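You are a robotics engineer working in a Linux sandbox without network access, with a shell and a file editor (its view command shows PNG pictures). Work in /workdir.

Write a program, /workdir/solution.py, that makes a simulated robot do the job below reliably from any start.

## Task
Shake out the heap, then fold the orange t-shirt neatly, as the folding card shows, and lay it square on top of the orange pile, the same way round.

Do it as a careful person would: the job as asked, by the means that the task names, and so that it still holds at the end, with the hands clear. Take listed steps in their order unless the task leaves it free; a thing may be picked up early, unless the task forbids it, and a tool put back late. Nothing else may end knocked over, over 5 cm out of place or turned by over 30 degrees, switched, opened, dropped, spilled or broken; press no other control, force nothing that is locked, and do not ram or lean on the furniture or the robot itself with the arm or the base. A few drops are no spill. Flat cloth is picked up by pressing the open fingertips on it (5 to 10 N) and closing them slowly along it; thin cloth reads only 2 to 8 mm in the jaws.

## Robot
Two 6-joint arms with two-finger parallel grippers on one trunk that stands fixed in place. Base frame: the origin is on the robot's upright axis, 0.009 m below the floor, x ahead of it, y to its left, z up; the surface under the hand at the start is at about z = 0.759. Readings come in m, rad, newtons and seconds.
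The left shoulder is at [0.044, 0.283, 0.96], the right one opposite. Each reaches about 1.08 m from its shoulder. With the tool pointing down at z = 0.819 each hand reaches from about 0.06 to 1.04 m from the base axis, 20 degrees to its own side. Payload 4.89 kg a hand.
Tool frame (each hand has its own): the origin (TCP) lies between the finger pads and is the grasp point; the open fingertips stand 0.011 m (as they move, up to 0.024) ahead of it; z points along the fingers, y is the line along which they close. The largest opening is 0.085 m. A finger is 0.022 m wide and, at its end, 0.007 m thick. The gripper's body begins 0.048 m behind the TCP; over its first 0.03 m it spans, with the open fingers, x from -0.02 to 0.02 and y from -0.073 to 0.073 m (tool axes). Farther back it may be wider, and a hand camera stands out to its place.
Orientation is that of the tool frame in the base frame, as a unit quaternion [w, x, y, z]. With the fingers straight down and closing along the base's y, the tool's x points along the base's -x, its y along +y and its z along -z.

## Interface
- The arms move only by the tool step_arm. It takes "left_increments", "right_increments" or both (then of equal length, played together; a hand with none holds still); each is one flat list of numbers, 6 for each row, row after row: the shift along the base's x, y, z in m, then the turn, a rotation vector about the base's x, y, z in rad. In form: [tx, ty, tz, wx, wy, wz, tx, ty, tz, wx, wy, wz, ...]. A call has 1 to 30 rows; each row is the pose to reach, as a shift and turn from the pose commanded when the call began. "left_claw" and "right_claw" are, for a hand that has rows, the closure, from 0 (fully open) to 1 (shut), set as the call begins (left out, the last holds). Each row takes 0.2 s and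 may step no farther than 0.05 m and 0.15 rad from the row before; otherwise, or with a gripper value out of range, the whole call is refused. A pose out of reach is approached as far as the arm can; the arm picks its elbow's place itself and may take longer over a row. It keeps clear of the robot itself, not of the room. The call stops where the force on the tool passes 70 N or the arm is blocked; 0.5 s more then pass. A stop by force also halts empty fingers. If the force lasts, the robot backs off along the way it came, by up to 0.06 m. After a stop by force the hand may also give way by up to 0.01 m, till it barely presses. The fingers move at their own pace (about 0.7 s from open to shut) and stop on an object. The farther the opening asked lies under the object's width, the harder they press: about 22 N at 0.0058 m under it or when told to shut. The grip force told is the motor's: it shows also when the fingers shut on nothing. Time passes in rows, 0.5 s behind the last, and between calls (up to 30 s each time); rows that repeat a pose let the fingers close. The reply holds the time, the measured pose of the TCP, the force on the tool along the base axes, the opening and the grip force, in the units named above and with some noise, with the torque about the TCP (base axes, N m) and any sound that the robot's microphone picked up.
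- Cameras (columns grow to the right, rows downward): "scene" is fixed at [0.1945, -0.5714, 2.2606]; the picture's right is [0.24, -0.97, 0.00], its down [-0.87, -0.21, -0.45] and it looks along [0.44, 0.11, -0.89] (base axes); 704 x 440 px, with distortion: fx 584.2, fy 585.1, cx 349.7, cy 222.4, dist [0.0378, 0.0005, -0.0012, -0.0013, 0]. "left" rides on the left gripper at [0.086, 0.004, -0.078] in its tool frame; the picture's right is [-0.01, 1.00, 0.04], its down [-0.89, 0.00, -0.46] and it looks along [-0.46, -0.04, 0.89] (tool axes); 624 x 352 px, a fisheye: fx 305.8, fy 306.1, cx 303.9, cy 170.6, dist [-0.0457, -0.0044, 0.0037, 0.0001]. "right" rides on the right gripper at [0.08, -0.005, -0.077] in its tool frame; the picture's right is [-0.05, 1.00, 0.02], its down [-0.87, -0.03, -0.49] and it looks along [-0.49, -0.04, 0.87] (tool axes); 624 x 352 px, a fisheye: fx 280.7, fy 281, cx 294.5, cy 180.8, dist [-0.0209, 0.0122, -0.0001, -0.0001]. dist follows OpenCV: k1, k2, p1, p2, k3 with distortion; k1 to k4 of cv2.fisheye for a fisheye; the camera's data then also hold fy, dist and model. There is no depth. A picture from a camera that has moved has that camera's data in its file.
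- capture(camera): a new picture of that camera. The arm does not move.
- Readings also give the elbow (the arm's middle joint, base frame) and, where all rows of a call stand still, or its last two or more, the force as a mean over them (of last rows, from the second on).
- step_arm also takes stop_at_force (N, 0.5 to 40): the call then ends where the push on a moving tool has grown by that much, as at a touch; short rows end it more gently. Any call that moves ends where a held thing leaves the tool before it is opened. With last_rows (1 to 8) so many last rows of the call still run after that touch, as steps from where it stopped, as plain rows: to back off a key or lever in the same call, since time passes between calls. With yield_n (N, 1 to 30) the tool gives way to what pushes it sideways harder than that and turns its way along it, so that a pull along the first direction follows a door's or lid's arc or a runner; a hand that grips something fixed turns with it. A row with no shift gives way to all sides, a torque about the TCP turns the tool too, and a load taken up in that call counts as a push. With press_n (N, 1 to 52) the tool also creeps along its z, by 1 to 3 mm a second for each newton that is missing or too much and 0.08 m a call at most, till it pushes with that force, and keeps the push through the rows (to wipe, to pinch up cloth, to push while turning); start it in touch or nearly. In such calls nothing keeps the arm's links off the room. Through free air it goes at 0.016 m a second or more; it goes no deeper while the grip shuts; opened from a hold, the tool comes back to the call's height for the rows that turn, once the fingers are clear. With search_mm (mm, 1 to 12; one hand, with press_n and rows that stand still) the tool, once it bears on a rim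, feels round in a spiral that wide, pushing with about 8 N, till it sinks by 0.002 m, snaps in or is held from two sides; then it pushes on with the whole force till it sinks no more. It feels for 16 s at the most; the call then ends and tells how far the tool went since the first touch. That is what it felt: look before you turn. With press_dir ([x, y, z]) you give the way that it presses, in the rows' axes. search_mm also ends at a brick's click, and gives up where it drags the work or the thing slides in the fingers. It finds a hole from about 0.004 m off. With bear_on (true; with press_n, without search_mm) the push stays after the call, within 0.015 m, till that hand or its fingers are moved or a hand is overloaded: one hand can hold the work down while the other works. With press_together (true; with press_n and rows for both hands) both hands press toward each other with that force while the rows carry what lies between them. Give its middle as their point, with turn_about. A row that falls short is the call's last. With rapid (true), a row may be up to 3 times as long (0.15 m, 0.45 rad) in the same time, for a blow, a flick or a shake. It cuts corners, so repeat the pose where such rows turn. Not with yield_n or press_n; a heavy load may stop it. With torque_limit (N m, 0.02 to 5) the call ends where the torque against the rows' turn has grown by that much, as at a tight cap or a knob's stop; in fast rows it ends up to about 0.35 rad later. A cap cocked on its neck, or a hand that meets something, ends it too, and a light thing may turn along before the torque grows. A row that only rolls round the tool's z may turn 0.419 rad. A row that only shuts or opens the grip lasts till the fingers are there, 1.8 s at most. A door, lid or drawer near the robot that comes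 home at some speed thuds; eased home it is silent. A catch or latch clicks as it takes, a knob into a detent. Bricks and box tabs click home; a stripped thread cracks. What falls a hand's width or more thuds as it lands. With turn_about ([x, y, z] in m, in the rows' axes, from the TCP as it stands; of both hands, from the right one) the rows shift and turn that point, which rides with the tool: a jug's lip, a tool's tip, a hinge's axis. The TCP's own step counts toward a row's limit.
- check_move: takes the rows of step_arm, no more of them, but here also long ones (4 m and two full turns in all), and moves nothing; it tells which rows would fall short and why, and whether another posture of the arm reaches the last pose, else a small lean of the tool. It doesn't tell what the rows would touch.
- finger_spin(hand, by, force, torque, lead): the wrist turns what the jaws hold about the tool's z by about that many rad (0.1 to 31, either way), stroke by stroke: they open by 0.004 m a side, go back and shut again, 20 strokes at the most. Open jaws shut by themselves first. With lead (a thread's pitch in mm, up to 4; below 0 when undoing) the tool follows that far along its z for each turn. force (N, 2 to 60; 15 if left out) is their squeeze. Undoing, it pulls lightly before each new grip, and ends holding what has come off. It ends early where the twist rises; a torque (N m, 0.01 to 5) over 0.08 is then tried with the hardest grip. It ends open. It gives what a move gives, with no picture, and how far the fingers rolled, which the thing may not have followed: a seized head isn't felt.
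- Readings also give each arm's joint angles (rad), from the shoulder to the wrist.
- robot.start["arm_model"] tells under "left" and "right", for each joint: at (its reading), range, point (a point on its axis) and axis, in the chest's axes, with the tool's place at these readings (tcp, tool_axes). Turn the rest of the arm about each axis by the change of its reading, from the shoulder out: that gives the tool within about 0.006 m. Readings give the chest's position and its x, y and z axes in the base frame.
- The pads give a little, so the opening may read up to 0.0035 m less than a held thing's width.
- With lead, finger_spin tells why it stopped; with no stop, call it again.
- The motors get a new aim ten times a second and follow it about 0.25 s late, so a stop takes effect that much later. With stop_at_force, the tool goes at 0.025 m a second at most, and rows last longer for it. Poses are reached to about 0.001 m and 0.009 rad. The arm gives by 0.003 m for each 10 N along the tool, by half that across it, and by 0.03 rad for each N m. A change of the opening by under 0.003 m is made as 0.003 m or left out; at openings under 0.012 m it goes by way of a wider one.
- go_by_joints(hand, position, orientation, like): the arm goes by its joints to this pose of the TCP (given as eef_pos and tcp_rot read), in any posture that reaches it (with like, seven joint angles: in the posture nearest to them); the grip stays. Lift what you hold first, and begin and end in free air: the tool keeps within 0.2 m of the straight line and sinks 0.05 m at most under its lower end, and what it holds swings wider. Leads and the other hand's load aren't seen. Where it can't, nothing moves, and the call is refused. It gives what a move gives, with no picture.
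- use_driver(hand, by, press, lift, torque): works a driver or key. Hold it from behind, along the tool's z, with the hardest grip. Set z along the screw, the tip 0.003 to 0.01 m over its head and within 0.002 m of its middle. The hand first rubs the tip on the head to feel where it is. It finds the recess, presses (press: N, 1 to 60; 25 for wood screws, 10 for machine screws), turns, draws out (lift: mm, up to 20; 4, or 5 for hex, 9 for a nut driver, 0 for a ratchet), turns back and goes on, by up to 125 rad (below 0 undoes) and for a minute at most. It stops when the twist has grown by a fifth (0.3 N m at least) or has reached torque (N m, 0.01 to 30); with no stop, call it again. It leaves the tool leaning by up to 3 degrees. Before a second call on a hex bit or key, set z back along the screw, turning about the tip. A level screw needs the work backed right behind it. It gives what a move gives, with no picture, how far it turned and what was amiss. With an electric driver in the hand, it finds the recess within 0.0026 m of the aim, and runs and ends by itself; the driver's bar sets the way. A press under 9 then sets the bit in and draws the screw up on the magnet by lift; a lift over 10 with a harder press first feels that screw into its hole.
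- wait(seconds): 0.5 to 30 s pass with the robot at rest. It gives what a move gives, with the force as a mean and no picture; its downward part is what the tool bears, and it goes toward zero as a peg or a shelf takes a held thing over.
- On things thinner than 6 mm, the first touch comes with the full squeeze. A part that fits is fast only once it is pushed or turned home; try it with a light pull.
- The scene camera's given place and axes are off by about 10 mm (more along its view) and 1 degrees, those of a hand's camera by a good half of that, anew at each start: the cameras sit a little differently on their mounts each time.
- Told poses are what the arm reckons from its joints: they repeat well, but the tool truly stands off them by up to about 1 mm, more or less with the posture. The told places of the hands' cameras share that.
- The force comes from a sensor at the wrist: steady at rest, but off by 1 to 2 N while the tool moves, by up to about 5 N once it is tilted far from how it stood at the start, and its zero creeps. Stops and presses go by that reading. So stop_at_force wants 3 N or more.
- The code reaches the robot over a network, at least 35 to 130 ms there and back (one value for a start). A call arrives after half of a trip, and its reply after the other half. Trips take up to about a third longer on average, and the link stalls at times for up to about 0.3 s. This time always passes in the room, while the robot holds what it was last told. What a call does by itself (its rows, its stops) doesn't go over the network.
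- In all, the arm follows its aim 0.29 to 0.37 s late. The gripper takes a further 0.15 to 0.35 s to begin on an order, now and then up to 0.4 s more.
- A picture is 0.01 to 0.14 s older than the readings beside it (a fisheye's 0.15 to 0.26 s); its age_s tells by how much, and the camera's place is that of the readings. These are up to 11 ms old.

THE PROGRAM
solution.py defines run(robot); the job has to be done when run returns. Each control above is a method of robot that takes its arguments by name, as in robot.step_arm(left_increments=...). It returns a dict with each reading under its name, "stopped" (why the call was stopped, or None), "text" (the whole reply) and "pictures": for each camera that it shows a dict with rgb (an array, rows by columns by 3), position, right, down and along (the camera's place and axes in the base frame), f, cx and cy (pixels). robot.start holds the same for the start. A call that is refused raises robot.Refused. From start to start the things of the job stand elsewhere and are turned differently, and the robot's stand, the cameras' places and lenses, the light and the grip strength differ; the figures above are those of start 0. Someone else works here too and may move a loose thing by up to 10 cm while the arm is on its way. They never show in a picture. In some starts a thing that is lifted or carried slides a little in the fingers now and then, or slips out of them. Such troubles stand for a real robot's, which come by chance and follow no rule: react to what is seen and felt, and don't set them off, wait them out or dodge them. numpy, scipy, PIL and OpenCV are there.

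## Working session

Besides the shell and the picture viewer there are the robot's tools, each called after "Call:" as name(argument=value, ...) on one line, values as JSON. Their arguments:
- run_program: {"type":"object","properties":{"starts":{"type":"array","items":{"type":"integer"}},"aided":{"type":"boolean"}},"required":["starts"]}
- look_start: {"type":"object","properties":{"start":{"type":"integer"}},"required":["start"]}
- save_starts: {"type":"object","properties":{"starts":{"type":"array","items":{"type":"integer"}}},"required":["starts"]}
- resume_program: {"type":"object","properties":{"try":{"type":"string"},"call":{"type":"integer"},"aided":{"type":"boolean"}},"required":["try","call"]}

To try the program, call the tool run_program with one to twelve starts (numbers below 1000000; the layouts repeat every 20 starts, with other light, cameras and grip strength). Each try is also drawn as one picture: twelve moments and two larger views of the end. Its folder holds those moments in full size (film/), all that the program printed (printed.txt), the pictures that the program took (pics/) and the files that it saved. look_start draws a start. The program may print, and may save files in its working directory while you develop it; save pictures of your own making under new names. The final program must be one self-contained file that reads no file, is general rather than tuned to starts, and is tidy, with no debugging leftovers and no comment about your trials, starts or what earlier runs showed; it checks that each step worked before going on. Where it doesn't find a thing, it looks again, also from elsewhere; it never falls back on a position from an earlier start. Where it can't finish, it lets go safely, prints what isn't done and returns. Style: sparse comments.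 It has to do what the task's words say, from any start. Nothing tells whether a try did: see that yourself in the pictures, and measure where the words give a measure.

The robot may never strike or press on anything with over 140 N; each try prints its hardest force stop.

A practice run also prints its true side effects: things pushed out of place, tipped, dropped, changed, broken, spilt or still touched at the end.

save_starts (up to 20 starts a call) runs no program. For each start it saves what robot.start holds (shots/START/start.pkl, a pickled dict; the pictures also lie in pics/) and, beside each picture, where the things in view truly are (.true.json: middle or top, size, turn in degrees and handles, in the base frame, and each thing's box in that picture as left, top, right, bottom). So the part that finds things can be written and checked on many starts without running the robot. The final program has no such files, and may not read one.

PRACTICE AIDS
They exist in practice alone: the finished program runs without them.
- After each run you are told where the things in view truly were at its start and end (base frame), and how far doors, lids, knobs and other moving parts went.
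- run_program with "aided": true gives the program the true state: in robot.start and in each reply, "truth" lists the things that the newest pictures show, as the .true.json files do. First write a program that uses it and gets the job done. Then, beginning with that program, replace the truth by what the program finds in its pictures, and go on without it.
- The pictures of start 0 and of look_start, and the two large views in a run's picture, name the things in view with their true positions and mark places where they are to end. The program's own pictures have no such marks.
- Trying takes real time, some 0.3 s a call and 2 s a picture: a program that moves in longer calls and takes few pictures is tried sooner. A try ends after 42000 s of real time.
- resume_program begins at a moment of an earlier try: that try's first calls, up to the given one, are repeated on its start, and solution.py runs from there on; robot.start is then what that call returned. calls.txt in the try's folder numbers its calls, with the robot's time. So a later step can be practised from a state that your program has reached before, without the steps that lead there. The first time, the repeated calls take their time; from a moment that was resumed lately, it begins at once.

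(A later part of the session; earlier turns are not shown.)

View /workdir/pics/a.png

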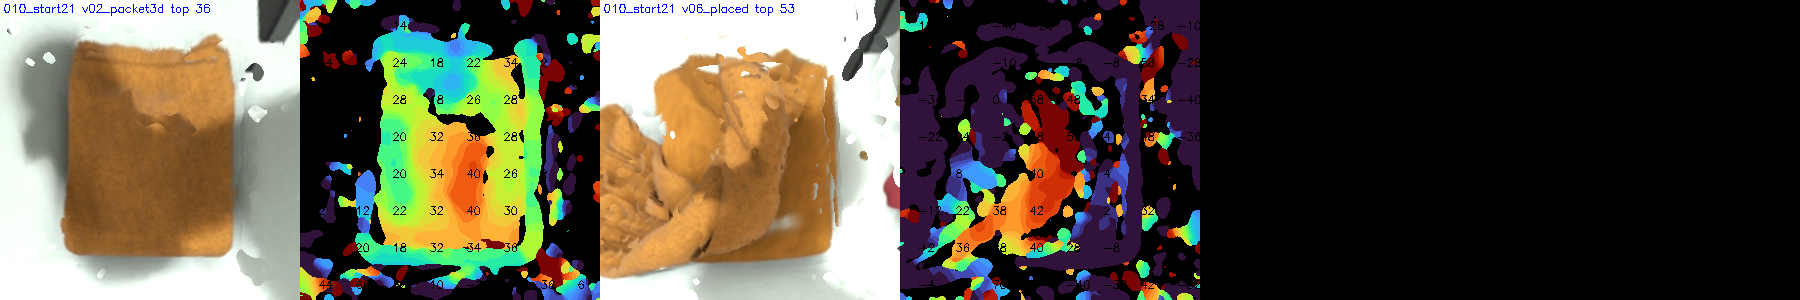

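View /workdir/pics/b.png

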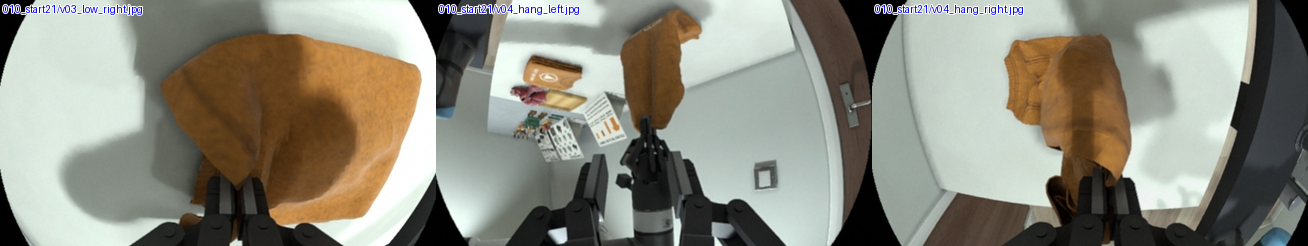

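```bash
cd /workdir/dev && ls -la && cat b.sh mklib.sh res.py && cat job.py
```

```text
total 228
drwxr-xr-x 2 agent agent  4096 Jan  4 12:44 .
drwxr-xr-x 8 agent agent  4096 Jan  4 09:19 ..
-rw-r--r-- 1 agent agent    99 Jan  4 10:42 b.sh
-rw-r--r-- 1 agent agent  2031 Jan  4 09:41 cam.py
-rw-r--r-- 1 agent agent  2554 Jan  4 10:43 dbg.py
-rw-r--r-- 1 agent agent   949 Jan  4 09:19 e1.py
-rw-r--r-- 1 agent agent  2698 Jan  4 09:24 e2.py
-rw-r--r-- 1 agent agent  2797 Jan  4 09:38 e3.py
-rw-r--r-- 1 agent agent 10294 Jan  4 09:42 e4.py
-rw-r--r-- 1 agent agent  3533 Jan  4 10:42 fake.py
-rw-r--r-- 1 agent agent  1998 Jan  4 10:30 feas.py
-rw-r--r-- 1 agent agent 18876 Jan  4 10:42 job.py
-rw-r--r-- 1 agent agent  1802 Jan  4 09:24 kin.py
-rw-r--r-- 1 agent agent 11899 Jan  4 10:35 layouts.pkl
-rw-r--r-- 1 agent agent 37066 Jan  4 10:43 lib.py
-rwxr-xr-x 1 agent agent    99 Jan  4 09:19 mk.sh
-rw-r--r-- 1 agent agent    77 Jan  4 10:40 mklib.sh
-rw-r--r-- 1 agent agent   626 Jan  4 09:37 mont.py
-rw-r--r-- 1 agent agent  9898 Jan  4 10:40 mot.py
-rw-r--r-- 1 agent agent  1040 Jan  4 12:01 notes.py
-rw-r--r-- 1 agent agent  2111 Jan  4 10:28 pile.py
-rw-r--r-- 1 agent agent  5894 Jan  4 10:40 reach.py
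-rw-r--r-- 1 agent agent  2037 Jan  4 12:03 res.py
-rw-r--r-- 1 agent agent  7634 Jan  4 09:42 see.py
-rw-r--r-- 1 agent agent  9498 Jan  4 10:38 shape.py
-rw-r--r-- 1 agent agent  1927 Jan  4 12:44 st3d.py
-rw-r--r-- 1 agent agent   882 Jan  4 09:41 t1.py
-rw-r--r-- 1 agent agent   869 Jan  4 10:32 t2.py
-rw-r--r-- 1 agent agent   946 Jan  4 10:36 t3.py
-rw-r--r-- 1 agent agent  1439 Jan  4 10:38 t4.py
-rw-r--r-- 1 agent agent  1464 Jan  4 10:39 t5.py
-rw-r--r-- 1 agent agent  1990 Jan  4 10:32 util.py
-rw-r--r-- 1 agent agent   933 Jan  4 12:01 views.py
-rw-r--r-- 1 agent agent  2711 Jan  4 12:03 x1.py
cd /workdir/dev; ./mk.sh cam.py mot.py see.py pile.py shape.py reach.py dbg.py job.py; sh mklib.sh
cd /workdir/dev; cat cam.py mot.py see.py pile.py shape.py reach.py > lib.py
"""res.py RUN LAYOUT exp.py : solution.py that picks up a try with its survey embedded."""
import sys,base64,zlib
from util import *
from lib import *
run,k,exp=sys.argv[1:4]
S,T=survey(run); st=pickle.load(open(f'/workdir/shots/{k}/start.pkl','rb'))
fix,top,_=calibrate(S['calib'],S['pile'])
c=S['pile'][:2]; plan=Plan(c-0.17,c+0.17,0.001)
C=find_cloth(plan,[corrected(S['calib'][i],fix) for i in (1,2,6)],top-0.005,T,True)
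B=Box(C,C.middle-plan.xy[C.pale].mean(0))
mount={p['camera']:(p['tool'][1].T@(p['told'][0]-p['tool'][0]),p['tool'][1].T@p['told'][1].T) for p in S['pics']}
def plain(o):
    if isinstance(o,np.ndarray): return 'np.array(%r)'%o.round(6).tolist()
    if isinstance(o,dict): return '{'+','.join(f'{k!r}:{plain(v)}' for k,v in o.items())+'}'
    if isinstance(o,(tuple,list)): return '['+','.join(map(plain,o))+']'
    return repr(float(o))
state=plain(dict(table=vars(T),fix=fix,top=top,pile=vars(B),mount=mount,arm={h:vars(Arm(st['arm_model'][h],np.array(st['chest position']))) for h in HANDS}))
src=''.join(open(f).read() for f in ('lib.py','dbg.py','job.py'))+f'''
SAVED = {state}
def make(cls, d):
    o = cls.__new__(cls); vars(o).update(d); return o
def run(robot):
    H = make(Hands, dict(robot=robot, now=robot.start, arm={{h: make(Arm, SAVED['arm'][h]) for h in HANDS}}, at={{h: np.zeros(6) for h in HANDS}}, aim={{}}, mount=SAVED['mount'], fix=dict(left=np.zeros(6), right=SAVED['fix'])))
    for h in HANDS: H.resync(h)
    T = make(Table, SAVED['table'])
    J = make(Job, dict(hands=H, table=T, pile=make(Box, SAVED['pile']), pile_top=SAVED['top'], reach=Reach(H, T), around=T.base((0.36, -0.3))))
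    J.park = {{"left": state((0.42, max(T.base((0.2, 0))[1] + 0.16, 0.25)), 1.0, -0.8), "right": state((0.45, min(-0.4, T.base((0.2, -0.7))[1])), 1.1, 0.5)}}
    try:
        experiment(J, H, T, robot)
    except Exception:
        note(traceback.format_exc()); print(traceback.format_exc()[-400:])
'''+open(exp).read()
open('../solution.py','w').write(src); compile(src,'s','exec'); os.system('date')


VARIANTS = {0: dict(w=0.024, on=0.005, lean=0.6, T=0), 1: dict(w=0.028, on=-0.005, lean=0.6, T=2), 7: dict(w=0.032, on=0.005, lean=0.6, T=0),
            12: dict(w=0.036, on=-0.005, lean=0.0, T=0), 14: dict(w=0.024, on=0.005, lean=0.0, T=2), 3: dict(w=0.018, on=0.005, lean=0.6, T=1)}
V = {}


class Job:
    def __init__(self, robot):
        self.hands = Hands(robot)

    def survey(self):
        H = self.hands
        pics = []
        for x, lean in ((0.36, -0.1), (0.54, 0.1)):
            H.move({"left": state((x, 0.27), 1.275, 0, (lean, 0)), "right": state((x, -0.35), 1.275, 0, (lean, 0))})
            pics += [H.look(h) for h in HANDS]
        self.table = T = Table(pics, 0.75)
        plan = Plan((0.15, -1.1), (1.15, 0.6), 0.004)
        colour, seen = mosaic(plan, pics, T.z + 0.03, T)
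        blobs = orange_blobs(plan, colour, seen & (T.inside(plan.xy) > 0.01))
        pile = max(blobs, key=lambda b: b["print"])
        self.around = max((b for b in blobs if b is not pile), key=lambda b: b["tone"])["middle"]
        D["hint"] = (truth(H) or {}).get('centre', self.around)[:2]
        V.update(variant(H.robot, VARIANTS))
        self.park = {"left": state((0.42, max(T.base((0.2, 0))[1] + 0.16, 0.25)), 1.0, -0.8),
                     "right": state((0.45, min(-0.4, T.base((0.2, -0.7))[1])), 1.1, 0.5)}
        spot = T.base((0.28, -0.45))
        H.move({"right": state(spot, 0.95, 0.5), "left": self.park["left"]}, {"right": state(spot, 0.782, 0.5)}, opening=0.02)
        H.move({"right": state(spot, 0.72, 0.5)}, stop_at_force=4)
        say(H, 'touch')
        z = H.pose("right")[0][2] - tip_ahead(0.02)
        H.move(H.shifted(["right"], (0, 0, 0.2)), opening=OPENING)
        self.table = T = Table(pics, z)
        middle, near = np.r_[pile["middle"], z + 0.037], []
        for distance, yaw, aside in [(0.55, 0, 0.2), (0.32, 0, 0), (0.35, -1.5, 0), (0.55, -1.5, 0), (0.55, 0, -0.1), (0.55, 1.5, 0), (0.35, 1.5, 0)]:
            H.move({"right": H.facing("right", middle + [0, aside, 0], distance, yaw)})
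            near.append(H.look("right"))
        pickle.dump(dict(pics=slim(pics), calib=slim(near), z=T.z, pile=middle, table=vars(T), outline=plan.outline(pile["mask"])), open('survey.pkl', 'wb'))
        H.fix["right"], self.pile_top, rms = calibrate(near, middle) or (np.zeros(6), middle[2], 1)
        close = Plan(middle[:2] - 0.17, middle[:2] + 0.17, 0.001)
        cloth = find_cloth(close, [corrected(near[i], H.fix["right"]) for i in (1, 2, 6)], self.pile_top - 0.005, T, True)
        self.pile = Box(cloth, cloth.middle - close.xy[cloth.pale].mean(0))
        self.reach = Reach(H, T)
        self.beds = {way: choose_bed(self.reach, way, self.pile) for way in (1, -1)}
        note('pile', self.pile.origin, self.pile.angle, self.pile.length, self.pile.width, self.pile_top - z, rms, 'beds', [(c, b.origin, heading(b.axes[:, 0])) for c, b in self.beds.values()])

    def travel(self, goal, opening=None):
        """Go to the goal by the order of moves that keeps the arms well apart."""
        H = self.hands
        goal = {**H.at, **goal}
        routes = [[goal]] + [[{h: goal[h]}, goal] for h in HANDS]
        routes += [[{h: self.park[h]}, {**goal, h: self.park[h]}, goal] for h in HANDS]
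        enough = min(0.04, H.gap(H.at), H.gap({h: H.arm[h].within_reach(goal[h]) for h in HANDS})) - 0.005
        route = next((r for r in routes if H.least_gap(r) >= enough), None) or max(routes, key=H.least_gap)
        if not H.move(*route, opening=opening):
            say(H, 'TRAVEL FAILED')
            raise Trouble("the way is blocked")

    def view(self, name, height=0.003):
        H, T = self.hands, self.table
        pics, cloth = [], None
        out = unit(self.around - H.arm["right"].base[:2])
        targets = [self.around - 0.12 * out, self.around + 0.12 * out]
        plan = Plan(self.around - 0.42, self.around + 0.42, 0.002)
        free = ~morph(plan.fill(self.pile.edge), cv2.MORPH_DILATE, 0.03 / plan.res)
        while targets and len(pics) < 5:
            self.travel({"left": self.park["left"], "right": H.facing("right", np.r_[targets.pop(0), T.z], 0.5, heading(out))}, OPENING)
            pics.append(H.look("right"))
            if not targets:
                cloth = find_cloth(plan, pics, T.z + height, T, free)
                if cloth and len(cloth.cut_off) > 5:
                    targets.append(cloth.cut_off[len(cloth.cut_off) // 2])
        keep(self, name, pics, T.z + height, cloth)
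        if cloth is None:
            raise Trouble("the t-shirt is not in sight")
        self.around = cloth.middle
        return cloth

    def carry(self, *legs, **opts):
        if not self.hands.move(*legs, **opts):
            say(self.hands, 'CARRY FAILED')
            raise Trouble("the t-shirt slipped or the way was blocked")

    def pinch(self, grips, toward=None, opening=None, thick=0.004):
        """Press the open fingertips on the cloth and close them. With a point to go toward, they start
        half an opening short and slide up, so that closing does not drag the rest of the cloth."""
        H = self.hands
        opening = opening or V['w']
        slide = {}
        for h, s in grips.items():
            closing = np.array([-np.sin(s[3]), np.cos(s[3])])
            slide[h] = np.zeros(2) if toward is None else closing * np.sign((toward - s[:2]) @ closing) * opening / 2
        start = {h: moved(s, -slide[h]) for h, s in grips.items()}
        over = lambda height: {h: moved(s, z=height + dip(H.arm[h].within_reach(s), opening)) for h, s in start.items()}
        self.travel({**self.park, **over(0.15)}, opening)
        for attempt in range(3):
            H.move(over(thick + 0.02), dict(over(thick), step=0.011), opening=opening)
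            H.move(*[over(thick)] * 3, {h: moved(s, slide[h]) for h, s in over(thick).items()}, press_n=6 + 2 * attempt)
            say(H, 'press')
            H.move(*H.stay(start), press_n=6 + 2 * attempt, opening=0)
            say(H, f'shut{attempt}')
            start = {h: moved(s, 0.006 * unit(self.around - s[:2])) for h, s in start.items() if H.width(h) < 0.002}
            if not start:
                return
            opening += 0.008
            H.move(H.shifted(start, (0, 0, 0.02)), opening=opening)
        raise Trouble("the fingers got no hold of the cloth")

    def put(self, legs, step, name):
        """Carry the cloth along the legs, let go, and stroke the held edge out flat."""
        H, opening = self.hands, 0.022
        hands = list(legs[-1])
        opening += max(0, max(H.width(h) for h in hands) - 0.006)
        last = {h: moved(s, z=dip(H.arm[h].within_reach(s), opening)) for h, s in legs[-1].items()}
        self.carry(*(dict(leg, step=step) for leg in legs[:-1] + [last]))
        say(H, 'laid')
        snap(self, name + '_held')
        away = {}
        for h, s in last.items():
            closing = np.array([-np.sin(s[3]), np.cos(s[3])])
            away[h] = closing * np.sign((s[:2] - legs[-2][h][:2]) @ closing)
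        H.move(last, last, dict({h: moved(s, 0.04 * away[h]) for h, s in last.items()}, step=0.015),
               {h: moved(s, 0.045 * away[h], 0.13) for h, s in last.items()}, opening=opening)
        say(H, 'released')

    def shake(self, hands):
        H = self.hands
        low, high = H.shifted(hands, (0, 0, -0.1)), H.shifted(hands, (0, 0, 0))
        self.carry(*[low, high] * 3, high, rapid=True)
        say(H, 'shaken')

    def draw_out(self, cloth):
        """Lift the cloth by one tip, shake it and lay it down in a line across the table."""
        H, R, bed = self.hands, self.reach, self.beds[1][1]
        options = []
        for tip in cloth.tips():
            closing = left_of(unit(tip - cloth.middle))
            grip = R.grip(cloth.spot(tip, closing, V['w'] / 2), 0, closing)
            for h in HANDS:
                strain, way = R.alone(h, [grip])
                options.append((strain - 20 * np.linalg.norm(tip - cloth.middle), h, way[0]))
        _, h, grip = min(options, key=lambda o: o[0])
        self.pinch({h: grip}, thick=0.008)
        at = lambda v, height: {h: state(bed.at(0.17, SIDE[h] * v), self.table.z + height, -SIDE[h] * 0.1)}
        self.carry(H.shifted([h], (0, 0, 0.15)), at(-0.1, 0.55))
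        self.shake([h])
        self.put([at(-0.22, 0.45), at(0.16, 0.06), at(0.2, 0.012)], 0.047, 'line')
        self.around = bed.at(0.17, 0)

    def plan_lift(self, cloth, a, b, edge):
        R, bed = self.reach, self.beds[1][1]
        inward = left_of(unit(b - a))
        inward = inward * np.sign((cloth.middle - a) @ inward + 1e-9)
        grips = [R.grip(cloth.spot(p, inward, V['w'] / 2 + (V['on'] if edge else 0)) + edge * inward * V['w'] / 2, 0, inward) for p in (a, b)]
        options = []
        for left, right in (grips, grips[::-1]):
            turn = wrap(heading(bed.axes[:, 1]) - heading(left - right))
            ends = [np.r_[s[:3], left[3] + turn, 0, 0] for s in bed.held(0.25, 0.5, 0.14)]
            strain, legs = R.together([left, ends[0]], [right, ends[1]])
            options.append((strain + 0.1 * abs(turn), legs))
        return min(options, key=lambda o: o[0])

    def held(self, bed, u, height, half, lean=0.0):
        """Both hands over the bed, with the yaws that are nearest to those they have."""
        legs = {}
        for h, s in zip(HANDS, bed.held(u, height, half, lean)):
            s[3] += np.pi * np.round((self.hands.at[h][3] - s[3]) / np.pi)
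            legs[h] = s
        return legs

    def lift(self, legs, toward, thick):
        """Pinch with both hands, lift, and spread them until the cloth is taut; gives half their distance."""
        H, bed = self.hands, self.beds[1][1]
        self.pinch(legs[0], toward, thick=thick)
        across = legs[0]["left"][:2] - legs[0]["right"][:2]
        slack = np.clip(np.linalg.norm(across) / 2 - 0.1, 0, 0.015)
        half = max(0.1, np.linalg.norm(across) / 2 - slack)
        self.carry({h: moved(legs[0][h], -SIDE[h] * slack * unit(across), 0.15) for h in HANDS},
                   {h: np.r_[s[:3], legs[1][h][3], 0, 0] for h, s in zip(HANDS, bed.held(0.25, 0.52, half))})
        say(H, 'up')
        H.move(self.held(bed, 0.25, 0.52, 0.26), stop_at_force=3)
        half = np.linalg.norm(H.at["left"][:2] - H.at["right"][:2]) / 2 - 0.006
        say(H, 'spread %.3f' % (2 * half))
        self.carry(self.held(bed, 0.25, 0.52, half))
        if min(H.width(h) for h in HANDS) < 0.0007:
            raise Trouble("the t-shirt slipped")
        return half

    def shake_out(self, legs, toward):
        bed = self.beds[1][1]
        half = self.lift(legs, toward, 0.006)
        self.shake(HANDS)
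        drop = 0.33 if half > 0.19 else 0.4
        self.put([self.held(bed, drop + 0.06, drop + 0.02, half), self.held(bed, 0.08, 0.06, half), self.held(bed, 0.02, 0.008, half, V['lean'])], 0.047, 'wide')
        self.around = bed.at(0.17, 0)

    def lay_by_hem(self, legs, toward):
        H, T = self.hands, self.table
        half = self.lift(legs, toward, 0.004)
        way, trial = 1, 0
        for k in range(7):
            bed = self.beds[way][1]
            kind = trial % 3
            if kind == 1:
                self.shake(HANDS)
            if kind == 2:
                self.carry(self.held(bed, 0.1, 0.47, half))
                self.carry(self.held(bed, 0.36, 0.5, half), self.held(bed, 0.2, 0.17, half, 0.3), rapid=True)
                self.carry(self.held(bed, 0.17, 0.17, half, 0.3))
            else:
                self.carry(self.held(bed, 0.49, 0.43, half), dict(self.held(bed, 0.17, 0.17, half, 0.3), step=0.035))
            pics = [H.look(h) for h in HANDS]
            plan = Plan(bed.at(0.3, 0) - 0.32, bed.at(0.3, 0) + 0.32, 0.003)
            cloth = find_cloth(plan, pics, T.z + 0.003, T, (plan.xy - bed.origin) @ bed.axes[:, 0] > 0.22)
            keep(self, f'half{kind}', pics, T.z + 0.003, cloth)
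            t = truth(H)
            span = np.linalg.norm(np.subtract(*t['own_corners'][2:])) if t else 1
            note('TRIAL', kind, 'way', way, 'span', round(span, 3))
            if k == 0 and cloth and cloth.print > 0.0008:
                way = -way
            else:
                trial += 1
                if trial >= 5 or (trial >= 2 and span > 0.425):
                    break
            self.carry(self.held(bed, 0.3, 0.52, half))
        self.put([self.held(bed, 0.07, 0.06, half, 0.3), self.held(bed, 0.02, 0.006, half, V['lean'])], 0.035, 'hem')
        self.around = bed.at(0.21, 0)

    def spread_out(self):
        """Work on the heap until the t-shirt lies flat and face down."""
        last, lifts = "line", 0
        for _ in range(8):
            cloth = self.view('after_' + last)
            if last == "hem":
                fit = Fit(cloth, 1.0)
                note('FIT', fit.miss, fit.rest)
                if fit.rest < 0.008 and cloth.area > 0.105 and cloth.print < 0.0008:
                    return cloth, fit
            if time.time() - T0 > 3300:
                break
            hems = cloth.hems(2 * CUT["hem"][1])
            note('hems', [round(h[0], 1) for h in hems[:3]])
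            try:
                if hems and hems[0][0] < 4:
                    strain, legs = self.plan_lift(cloth, *hems[0][1:], True)
                    note('hem strain', strain)
                    if strain < 2.5:
                        last = "hem"
                        self.lay_by_hem(legs, cloth.middle)
                        continue
                if last == "line":
                    strain, legs = self.plan_lift(cloth, *cloth.ends(), False)
                    toward = None
                else:
                    tips, options, toward = cloth.tips(), [], cloth.middle
                    for a, b in zip(tips, np.roll(tips, 1, 0)):
                        strain, legs = self.plan_lift(cloth, a, b, True)
                        options.append((strain + 8 * abs(np.linalg.norm(a - b) - 0.31) - self.table.own(a + b)[0], strain, legs))
                    _, strain, legs = min(options, key=lambda o: o[0])
                note('strain', strain)
                if strain < 1.5 and (last == "line" or (cloth.area > 0.05 and lifts < 3)):
                    last, lifts = "lift", lifts + 1
                    self.shake_out(legs, toward)
                else:
                    last, lifts = "line", 0
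                    self.draw_out(cloth)
            except Trouble as e:
                note('TROUBLE', e)
                last = "slip"
                self.let_go()
        raise Trouble("the t-shirt does not lie flat")

    def let_go(self):
        H = self.hands
        holding = [h for h in HANDS if 0.0007 < H.width(h) < 0.016]
        if holding:
            H.move({h: np.r_[H.at[h][:2], min(H.at[h][2], self.table.z + 0.12), H.at[h][3:]] for h in holding})
        H.move(*H.stay(HANDS, 2), {h: np.r_[H.at[h][:2], max(H.at[h][2], self.table.z + 0.25), H.at[h][3:]] for h in HANDS}, opening=0.04)

    def fold(self, cloth, grips, line, floor, name, thick=0.004):
        R = self.reach
        ways = [R.flip(cloth.spot(p, inward, V['w'] / 2 + V['on']) + inward * V['w'] / 2, inward, line, floor, V['lean']) for p, inward in grips]
        strain, legs = R.share(*ways)
        note('fold', name, strain, legs[0], legs[-1], 'line', line)
        self.pinch(legs[0], cloth.middle, thick=thick)
        self.put(legs[1:], 0.02, name)

    def fold_up(self, cloth, fit):
        half = self.pile.width / 2
        for side, floor in ((-1, 0.01), (1, 0.013)):
            a, b = fit.at(0.02, side * (half - 0.005)), fit.at(0.4, side * (half + 0.005))
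            along = unit(b - a)
            inward = -side * left_of(along)
            grips = [(fit.point("hem", side), inward), (fit.point("sleeve", side), turn2(side * 0.5) @ inward)]
            self.fold(cloth, grips, (a, along), floor, f'side{side}')
            cloth = self.view(f'side{side}', 0.004)
            u, v = fit.model.T
            note('follow', fit.follow(cloth, (np.abs(v) < half - 0.02) | ((side < 0) & (v > 0))))
        box = Box(cloth, fit.axes[:, 0])
        note('STRIP', box.length, box.width, box.excess, box.fill)
        grips = [(box.at(0, s * 0.05), box.axes[:, 0]) for s in (1, -1)]
        self.fold(cloth, grips, (box.at(box.length - self.pile.length - 0.003, 0), box.axes[:, 1]), 0.02, 'hemfold', 0.007)
        self.around = box.at(0.3, 0)
        cloth = self.view('packet', 0.008)
        box = Box(cloth, box.axes[:, 0])
        note('PACKET', box.length, box.width, box.excess, box.fill)
        return cloth, box

    def stack(self, cloth, box):
        H, R, pile = self.hands, self.reach, self.pile
        opening = 0.03 if V['T'] == 1 else 0.045
        g = np.array([0.03, box.width / 2 - 0.027]) if V['T'] == 2 else np.array([0.04 if V['T'] == 1 else 0.033, 0])
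        n = unit([box.length / 2, 0] - g)
        hang = np.abs(n) @ [box.length / 2, box.width / 2] + np.linalg.norm([box.length / 2, 0] - g)
        first = R.grip(box.at(*g), 0, box.axes @ n)
        end, out = pile.at(g[0] + (pile.length - box.length) / 2, -g[1]), pile.axes @ (n * [1, -1])
        top = self.pile_top - self.table.z
        options = []
        for turn in wrap(heading(out) - heading(box.axes @ n)) + np.array([-np.pi, np.pi]):
            lay = [R.grip(end + out * d, top + height, out, lean) for d, height, lean in
                   ((hang + 0.03, hang + 0.04, 0), (hang + 0.025, hang, 0), (0.05, 0.055, V['lean'] / 2), (0, 0.016, V['lean']))]
            way = [first, moved(first, 0.7 * hang * box.axes @ n, 0.75 * hang), moved(first, 0.8 * hang * box.axes @ n, top + hang + 0.04)]
            options.append(R.alone("right", way + [np.r_[s[:3], first[3] + turn, s[4:]] for s in lay]))
        strain, way = min(options, key=lambda o: o[0])
        note('stack', strain, way)
        legs = [{"right": s} for s in way]
        self.pinch(legs[0], box.middle, opening, 0.012)
        self.carry(*(dict(leg, step=0.03) for leg in legs[1:3]))
        say(H, 'up')
        peek(self, 'hang', H.at['right'][:3] - [0, 0, 0.09])
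        self.carry(legs[3])
        snap(self, 'over', ('right', 'scene'))
        self.put(legs[4:], 0.02, 'stack')
        pics = []
        for yaw, aside in ((0, 0), (1.5, 0)):
            self.travel({"right": H.facing("right", np.r_[pile.middle, self.pile_top], 0.38, yaw)}, OPENING)
            pics.append(H.look("right"))
        keep(self, 'placed', pics, self.pile_top + 0.008, None)
        self.travel({"right": H.facing("right", np.r_[pile.middle, self.pile_top], 0.3, -1.5, (0, -0.7))})
        snap(self, 'side', ('right', 'scene'))


def run(robot):
    J = Job(robot)
    try:
        J.survey()
        J.stack(*J.fold_up(*J.spread_out()))
    except Exception:
        note(traceback.format_exc())
        print(traceback.format_exc()[-300:])
```

```bash
cd /workdir/dev && cat cam.py mot.py
```

```text
import numpy as np
import cv2
from scipy import ndimage, optimize
from scipy.spatial import cKDTree
from scipy.spatial.transform import Rotation as Rot


def cam_axes(pic):
    return np.array([pic["right"], pic["down"], pic["along"]], float)


def project(pic, pts):
    q = (np.asarray(pts, float) - np.asarray(pic["position"], float)) @ cam_axes(pic).T
    d = np.asarray(pic.get("dist", np.zeros(5)), float)
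    if pic.get("model") == "fisheye":
        r = np.hypot(q[..., 0], q[..., 1]) + 1e-12
        t = np.arctan2(r, q[..., 2])
        s = t * (1 + d[0] * t**2 + d[1] * t**4 + d[2] * t**6 + d[3] * t**8) / r
        x, y, ok = q[..., 0] * s, q[..., 1] * s, t < 1.3
    else:
        z = np.maximum(q[..., 2], 1e-6)
        a, b = q[..., 0] / z, q[..., 1] / z
        r2 = np.minimum(a * a + b * b, 9.0)
        k = 1 + d[0] * r2 + d[1] * r2**2 + d[4] * r2**3
        x = a * k + 2 * d[2] * a * b + d[3] * (r2 + 2 * a * a)
        y = b * k + d[2] * (r2 + 2 * b * b) + 2 * d[3] * a * b
        ok = (q[..., 2] > 0.02) & (r2 < 3.0)
    uv = np.stack([pic["f"] * x + pic["cx"], pic.get("fy", pic["f"]) * y + pic["cy"]], -1)
    return np.where(ok[..., None], uv, -1e4)


def rays(pic, uv):
    uv = np.asarray(uv, float).reshape(-1, 1, 2)
    K = np.array([[pic["f"], 0, pic["cx"]], [0, pic.get("fy", pic["f"]), pic["cy"]], [0, 0, 1]], float)
    d = np.asarray(pic.get("dist", np.zeros(5)), float)
    if pic.get("model") == "fisheye":
        n = cv2.fisheye.undistortPoints(uv, K, d[:4])
    else:
        n = cv2.undistortPoints(uv, K, d)
    v = np.c_[n.reshape(-1, 2), np.ones(len(uv))] @ cam_axes(pic)
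    return v / np.linalg.norm(v, axis=1, keepdims=True)


def ortho(pic, z, x0=0.15, x1=1.15, y0=-1.0, y1=0.6, res=0.002):
    xs = np.arange(x1, x0, -res)
    ys = np.arange(y1, y0, -res)
    X, Y = np.meshgrid(xs, ys, indexing="ij")
    uv = project(pic, np.stack([X, Y, np.full_like(X, z)], -1)).astype(np.float32)
    return cv2.remap(np.asarray(pic["rgb"], np.uint8), uv[..., 0], uv[..., 1], cv2.INTER_LINEAR)


HANDS = ("left", "right")
SIDE = {"left": 1, "right": -1}
TIP = 0.024
OPENING = 0.085


class Trouble(Exception):
    pass


def rotv(v):
    return cv2.Rodrigues(np.array(v, float))[0]


def unit(v):
    return np.asarray(v, float) / (np.linalg.norm(v) + 1e-12)


def cross(a, b):
    return np.array([a[1] * b[2] - a[2] * b[1], a[2] * b[0] - a[0] * b[2], a[0] * b[1] - a[1] * b[0]])


def heading(v):
    return np.arctan2(v[1], v[0])


def wrap(a):
    return (a + np.pi) % (2 * np.pi) - np.pi


def down(yaw=0.0, lean=(0.0, 0.0)):
    """Fingers down, turned by yaw; the tips lean toward the level vector lean by its length."""
    return rotv([lean[1], -lean[0], 0]) @ rotv([0, 0, yaw]) @ np.diag([-1.0, 1.0, -1.0])


def state(xy, z, yaw=0.0, lean=(0.0, 0.0)):
    """A hand's state: the place of its shut fingertips, its yaw and its lean."""
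    return np.array([xy[0], xy[1], z, yaw, lean[0], lean[1]], float)


def tool_pose(s):
    R = down(s[3], s[4:])
    return s[:3] - TIP * R[:, 2], R


def moved(s, xy=(0.0, 0.0), z=0.0):
    return s + np.r_[xy, z, 0, 0, 0]


def dip(s, opening):
    """How far the lowest corner of the fingers lies under the point between their tips."""
    R = down(s[3], s[4:])
    return (opening / 2 + 0.007) * abs(R[2, 1]) + 0.011 * abs(R[2, 0])


class Arm:
    """Closed-form posture of one arm, in the elbow-up branch that it starts in."""

    def __init__(self, model, chest):
        pt = np.array(model["point"]) + chest
        across = np.array(model["axis"][1])
        flat = lambda v: np.linalg.norm(v - across * (v @ across))
        self.base = pt[0]
        self.upper, self.fore = flat(pt[3] - pt[1]), flat(pt[4] - pt[3])
        self.side = (pt[5] - pt[0]) @ across
        self.link = np.linalg.norm(np.cross(pt[6] - pt[5], model["axis"][6]))
        self.tool = abs((np.array(model["tcp"]) + chest - pt[5]) @ np.array(model["axis"][6]))

    def posture(self, s):
        p, R = tool_pose(s)
        z = R[:, 2]
        wrist = p - self.tool * z
        d = wrist - self.base
        pan = heading(d) - np.arcsin(np.clip(self.side / np.hypot(d[0], d[1]), -1, 1))
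        out, across = np.array([np.cos(pan), np.sin(pan), 0]), np.array([-np.sin(pan), np.cos(pan), 0])
        link = unit(cross(z, across))
        knuckle = wrist - self.link * link
        end = knuckle - self.side * across
        a, b = (end - self.base) @ out, (end - self.base)[2]
        span = np.hypot(a, b)
        up = np.arctan2(b, a) + np.arccos(np.clip((self.upper**2 + span**2 - self.fore**2) / (2 * self.upper * span), -1, 1))
        elbow = self.base + self.upper * (np.cos(up) * out + [0, 0, np.sin(up)])
        shift = self.side * across
        links = [(self.base + shift, elbow + shift, 0.062), (elbow + shift, elbow, 0.062), (elbow, end, 0.048),
                 (end - 0.1 * shift, knuckle, 0.05), (knuckle, wrist, 0.05), (wrist, p - 0.09 * z, 0.046),
                 (p + R @ [0.04, 0, -0.1], p + R @ [0.085, 0, -0.088], 0.03),
                 (p + R @ [0, -0.04, -0.06], p + R @ [0, 0.04, -0.06], 0.022), (p - 0.05 * z, p + 0.01 * z, 0.02)]
        roll = s[3] - pan + wrap(np.arctan2(cross(link, R[:, 0]) @ z, -link @ R[:, 0]) - s[3] + pan)
        return dict(spare=self.upper + self.fore - span, span=span, links=links, roll=roll)

    def within_reach(self, s):
        """The state with as much lean added, outward or inward, as the arm needs to get there."""
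        fits = lambda q: q["spare"] >= 0.015 and q["span"] >= 0.18
        q = self.posture(s)
        if fits(q):
            return s
        out = np.r_[0, 0, 0, 0, unit(s[:2] - self.base[:2])] * (1 if q["span"] > 0.4 else -1)
        lo, hi = 0.0, 1.15
        for _ in range(9):
            mid = (lo + hi) / 2
            lo, hi = (lo, mid) if fits(self.posture(s + mid * out)) else (mid, hi)
        return s + hi * out

    def spheres(self, s):
        links = self.posture(s)["links"]
        t = np.linspace(0, 1, 9)[:, None]
        return np.vstack([a + t * (b - a) for a, b, _ in links]), np.repeat([r for _, _, r in links], len(t))


class Hands:
    def __init__(self, robot, first=None):
        self.robot, self.now = robot, robot.start
        first = first or robot.start
        self.arm = {h: Arm(first["arm_model"][h], np.array(first["chest position"])) for h in HANDS}
        self.at, self.aim, self.mount, self.fix = {}, {}, {}, {}
        for h in HANDS:
            self.now = first
            p, R = self.pose(h)
            pic = first["pictures"][h]
            self.mount[h] = R.T @ (pic["position"] - p), R.T @ cam_axes(pic).T
            self.now = robot.start
            self.at[h], self.fix[h] = np.zeros(6), np.zeros(6)
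            self.resync(h)

    def pose(self, h):
        w, x, y, z = self.now[h + "_tcp_rot"]
        return np.array(self.now[h + "_eef_pos"], float), Rot.from_quat([x, y, z, w]).as_matrix()

    def width(self, h):
        return self.now[h + "_grip_width"]

    def force(self, h):
        return np.array(self.now[h + "_contact_force"], float)

    def resync(self, h, sink=0.0):
        p, R = self.pose(h)
        p = p + sink * R[:, 2]
        lean = unit(R[:2, 2]) * np.arccos(np.clip(-R[2, 2], -1, 1))
        yaw = heading(-(rotv([lean[1], -lean[0], 0]).T @ R)[:, 0])
        self.aim[h] = p, R
        self.at[h] = np.r_[p + TIP * R[:, 2], self.at[h][3] + wrap(yaw - self.at[h][3]), lean]

    def gap(self, states):
        (a, ra), (b, rb) = (self.arm[h].spheres(states[h]) for h in HANDS)
        return (np.linalg.norm(a[:, None] - b, axis=-1) - ra[:, None] - rb).min()

    def least_gap(self, legs):
        at, gaps = self.at, [1.0]
        for leg in legs:
            to = {**at, **leg}
            gaps += [self.gap({h: self.arm[h].within_reach(at[h] + t * (to[h] - at[h])) for h in HANDS}) for t in np.linspace(0.125, 1, 8)]
            at = to
        return min(gaps)

    def rows(self, legs, step, turn):
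        """Tool poses for each row along straight legs; a leg may give its own step length."""
        at = {h: self.at[h] for h in HANDS if any(h in leg for leg in legs)}
        last = {h: self.aim[h] for h in at}
        rows = []
        for leg in legs:
            to = {h: np.asarray(leg.get(h, at[h]), float) for h in at}
            poses = lambda t: {h: tool_pose(self.arm[h].within_reach(at[h] + t * (to[h] - at[h]))) for h in at}
            size = lambda a, b, d: max(max(np.linalg.norm(a[h][0] - b[h][0]) / d, Rot.from_matrix(a[h][1] @ b[h][1].T).magnitude() / turn) for h in at)
            ts = np.linspace(0, 1, 9)
            way = [poses(t) for t in ts]
            cost = np.r_[0, np.cumsum([size(a, b, leg.get("step", step)) + 1e-6 for a, b in zip(way, way[1:])])]
            n = int(np.ceil(cost[-1]))
            for t in np.interp(np.arange(1, n + 1) * cost[-1] / n, cost, ts):
                row = poses(t)
                parts = int(np.ceil(size(last, row, step) / 1.04 + 1e-9))
                for f in np.arange(1, parts + 1) / parts:
                    rows.append({h: (last[h][0] + f * (row[h][0] - last[h][0]),
                                     rotv(f * Rot.from_matrix(row[h][1] @ last[h][1].T).as_rotvec()) @ last[h][1]) for h in at})
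                last = row
            at = to
        return rows, at

    def move(self, *legs, opening=None, **opts):
        """Go through the legs; tells whether the hands got to the end of them."""
        gain = 3 if opts.get("rapid") else 1
        rows, end = self.rows(legs, 0.047 * gain, 0.14 * gain)
        while rows:
            turns = [max(Rot.from_matrix(row[h][1] @ self.aim[h][1].T).magnitude() for h in row) for row in rows[:30]]
            n = next((i for i, a in enumerate(turns) if a > 2.9), len(turns))
            part, rows = rows[:n], rows[n:]
            args = {h + "_increments": [float(v) for row in part for v in
                                        (*(row[h][0] - self.aim[h][0]), *Rot.from_matrix(row[h][1] @ self.aim[h][1].T).as_rotvec())]
                    for h in end}
            if opening is not None:
                widths = opening if isinstance(opening, dict) else dict.fromkeys(end, opening)
                args.update({h + "_claw": float(np.clip(1 - w / OPENING, 0, 1)) for h, w in widths.items()})
            self.now = self.robot.step_arm(**args, **opts)
            self.aim.update(part[-1])
            short = "out of reach" in self.now["text"] and any(np.linalg.norm(self.pose(h)[0] - self.aim[h][0]) > 0.006 for h in end)
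            if self.now["stopped"] or short or "press_n" in opts:
                for h in end:
                    self.resync(h, 0.0003 * opts.get("press_n", 0))
                return not (self.now["stopped"] or short)
        self.at.update(end)
        return True

    def shifted(self, hands, by):
        return {h: self.at[h] + np.r_[by, 0, 0, 0] for h in hands}

    def stay(self, hands, n=1):
        return [{h: self.at[h] for h in hands}] * n

    def look(self, h):
        pic = dict(self.robot.capture(camera=h)["pictures"][h], camera=h)
        pic["tool"] = (*self.pose(h), self.width(h))
        pic["told"] = np.array(pic["position"], float), cam_axes(pic)
        return corrected(pic, self.fix[h])

    def facing(self, h, target, distance, yaw=0.0, lean=(0.0, 0.0)):
        """The state in which the clear part of the hand's picture is centred on the target."""
        R = down(yaw, lean)
        place, axes = self.mount[h]
        tip = np.asarray(target) - R @ (place + distance * unit(axes @ [0, -0.22, 1]) - [0, 0, TIP])
        return state(tip, tip[2], yaw, lean)


def corrected(pic, fix):
    """The picture's camera data with a correction of the mount (shift and turn in tool axes)."""
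    R = pic["tool"][1]
    position, axes = pic["told"]
    right, below, along = axes @ rotv(R @ fix[3:]).T
    return dict(pic, position=position + R @ fix[:3], right=right, down=below, along=along)
```

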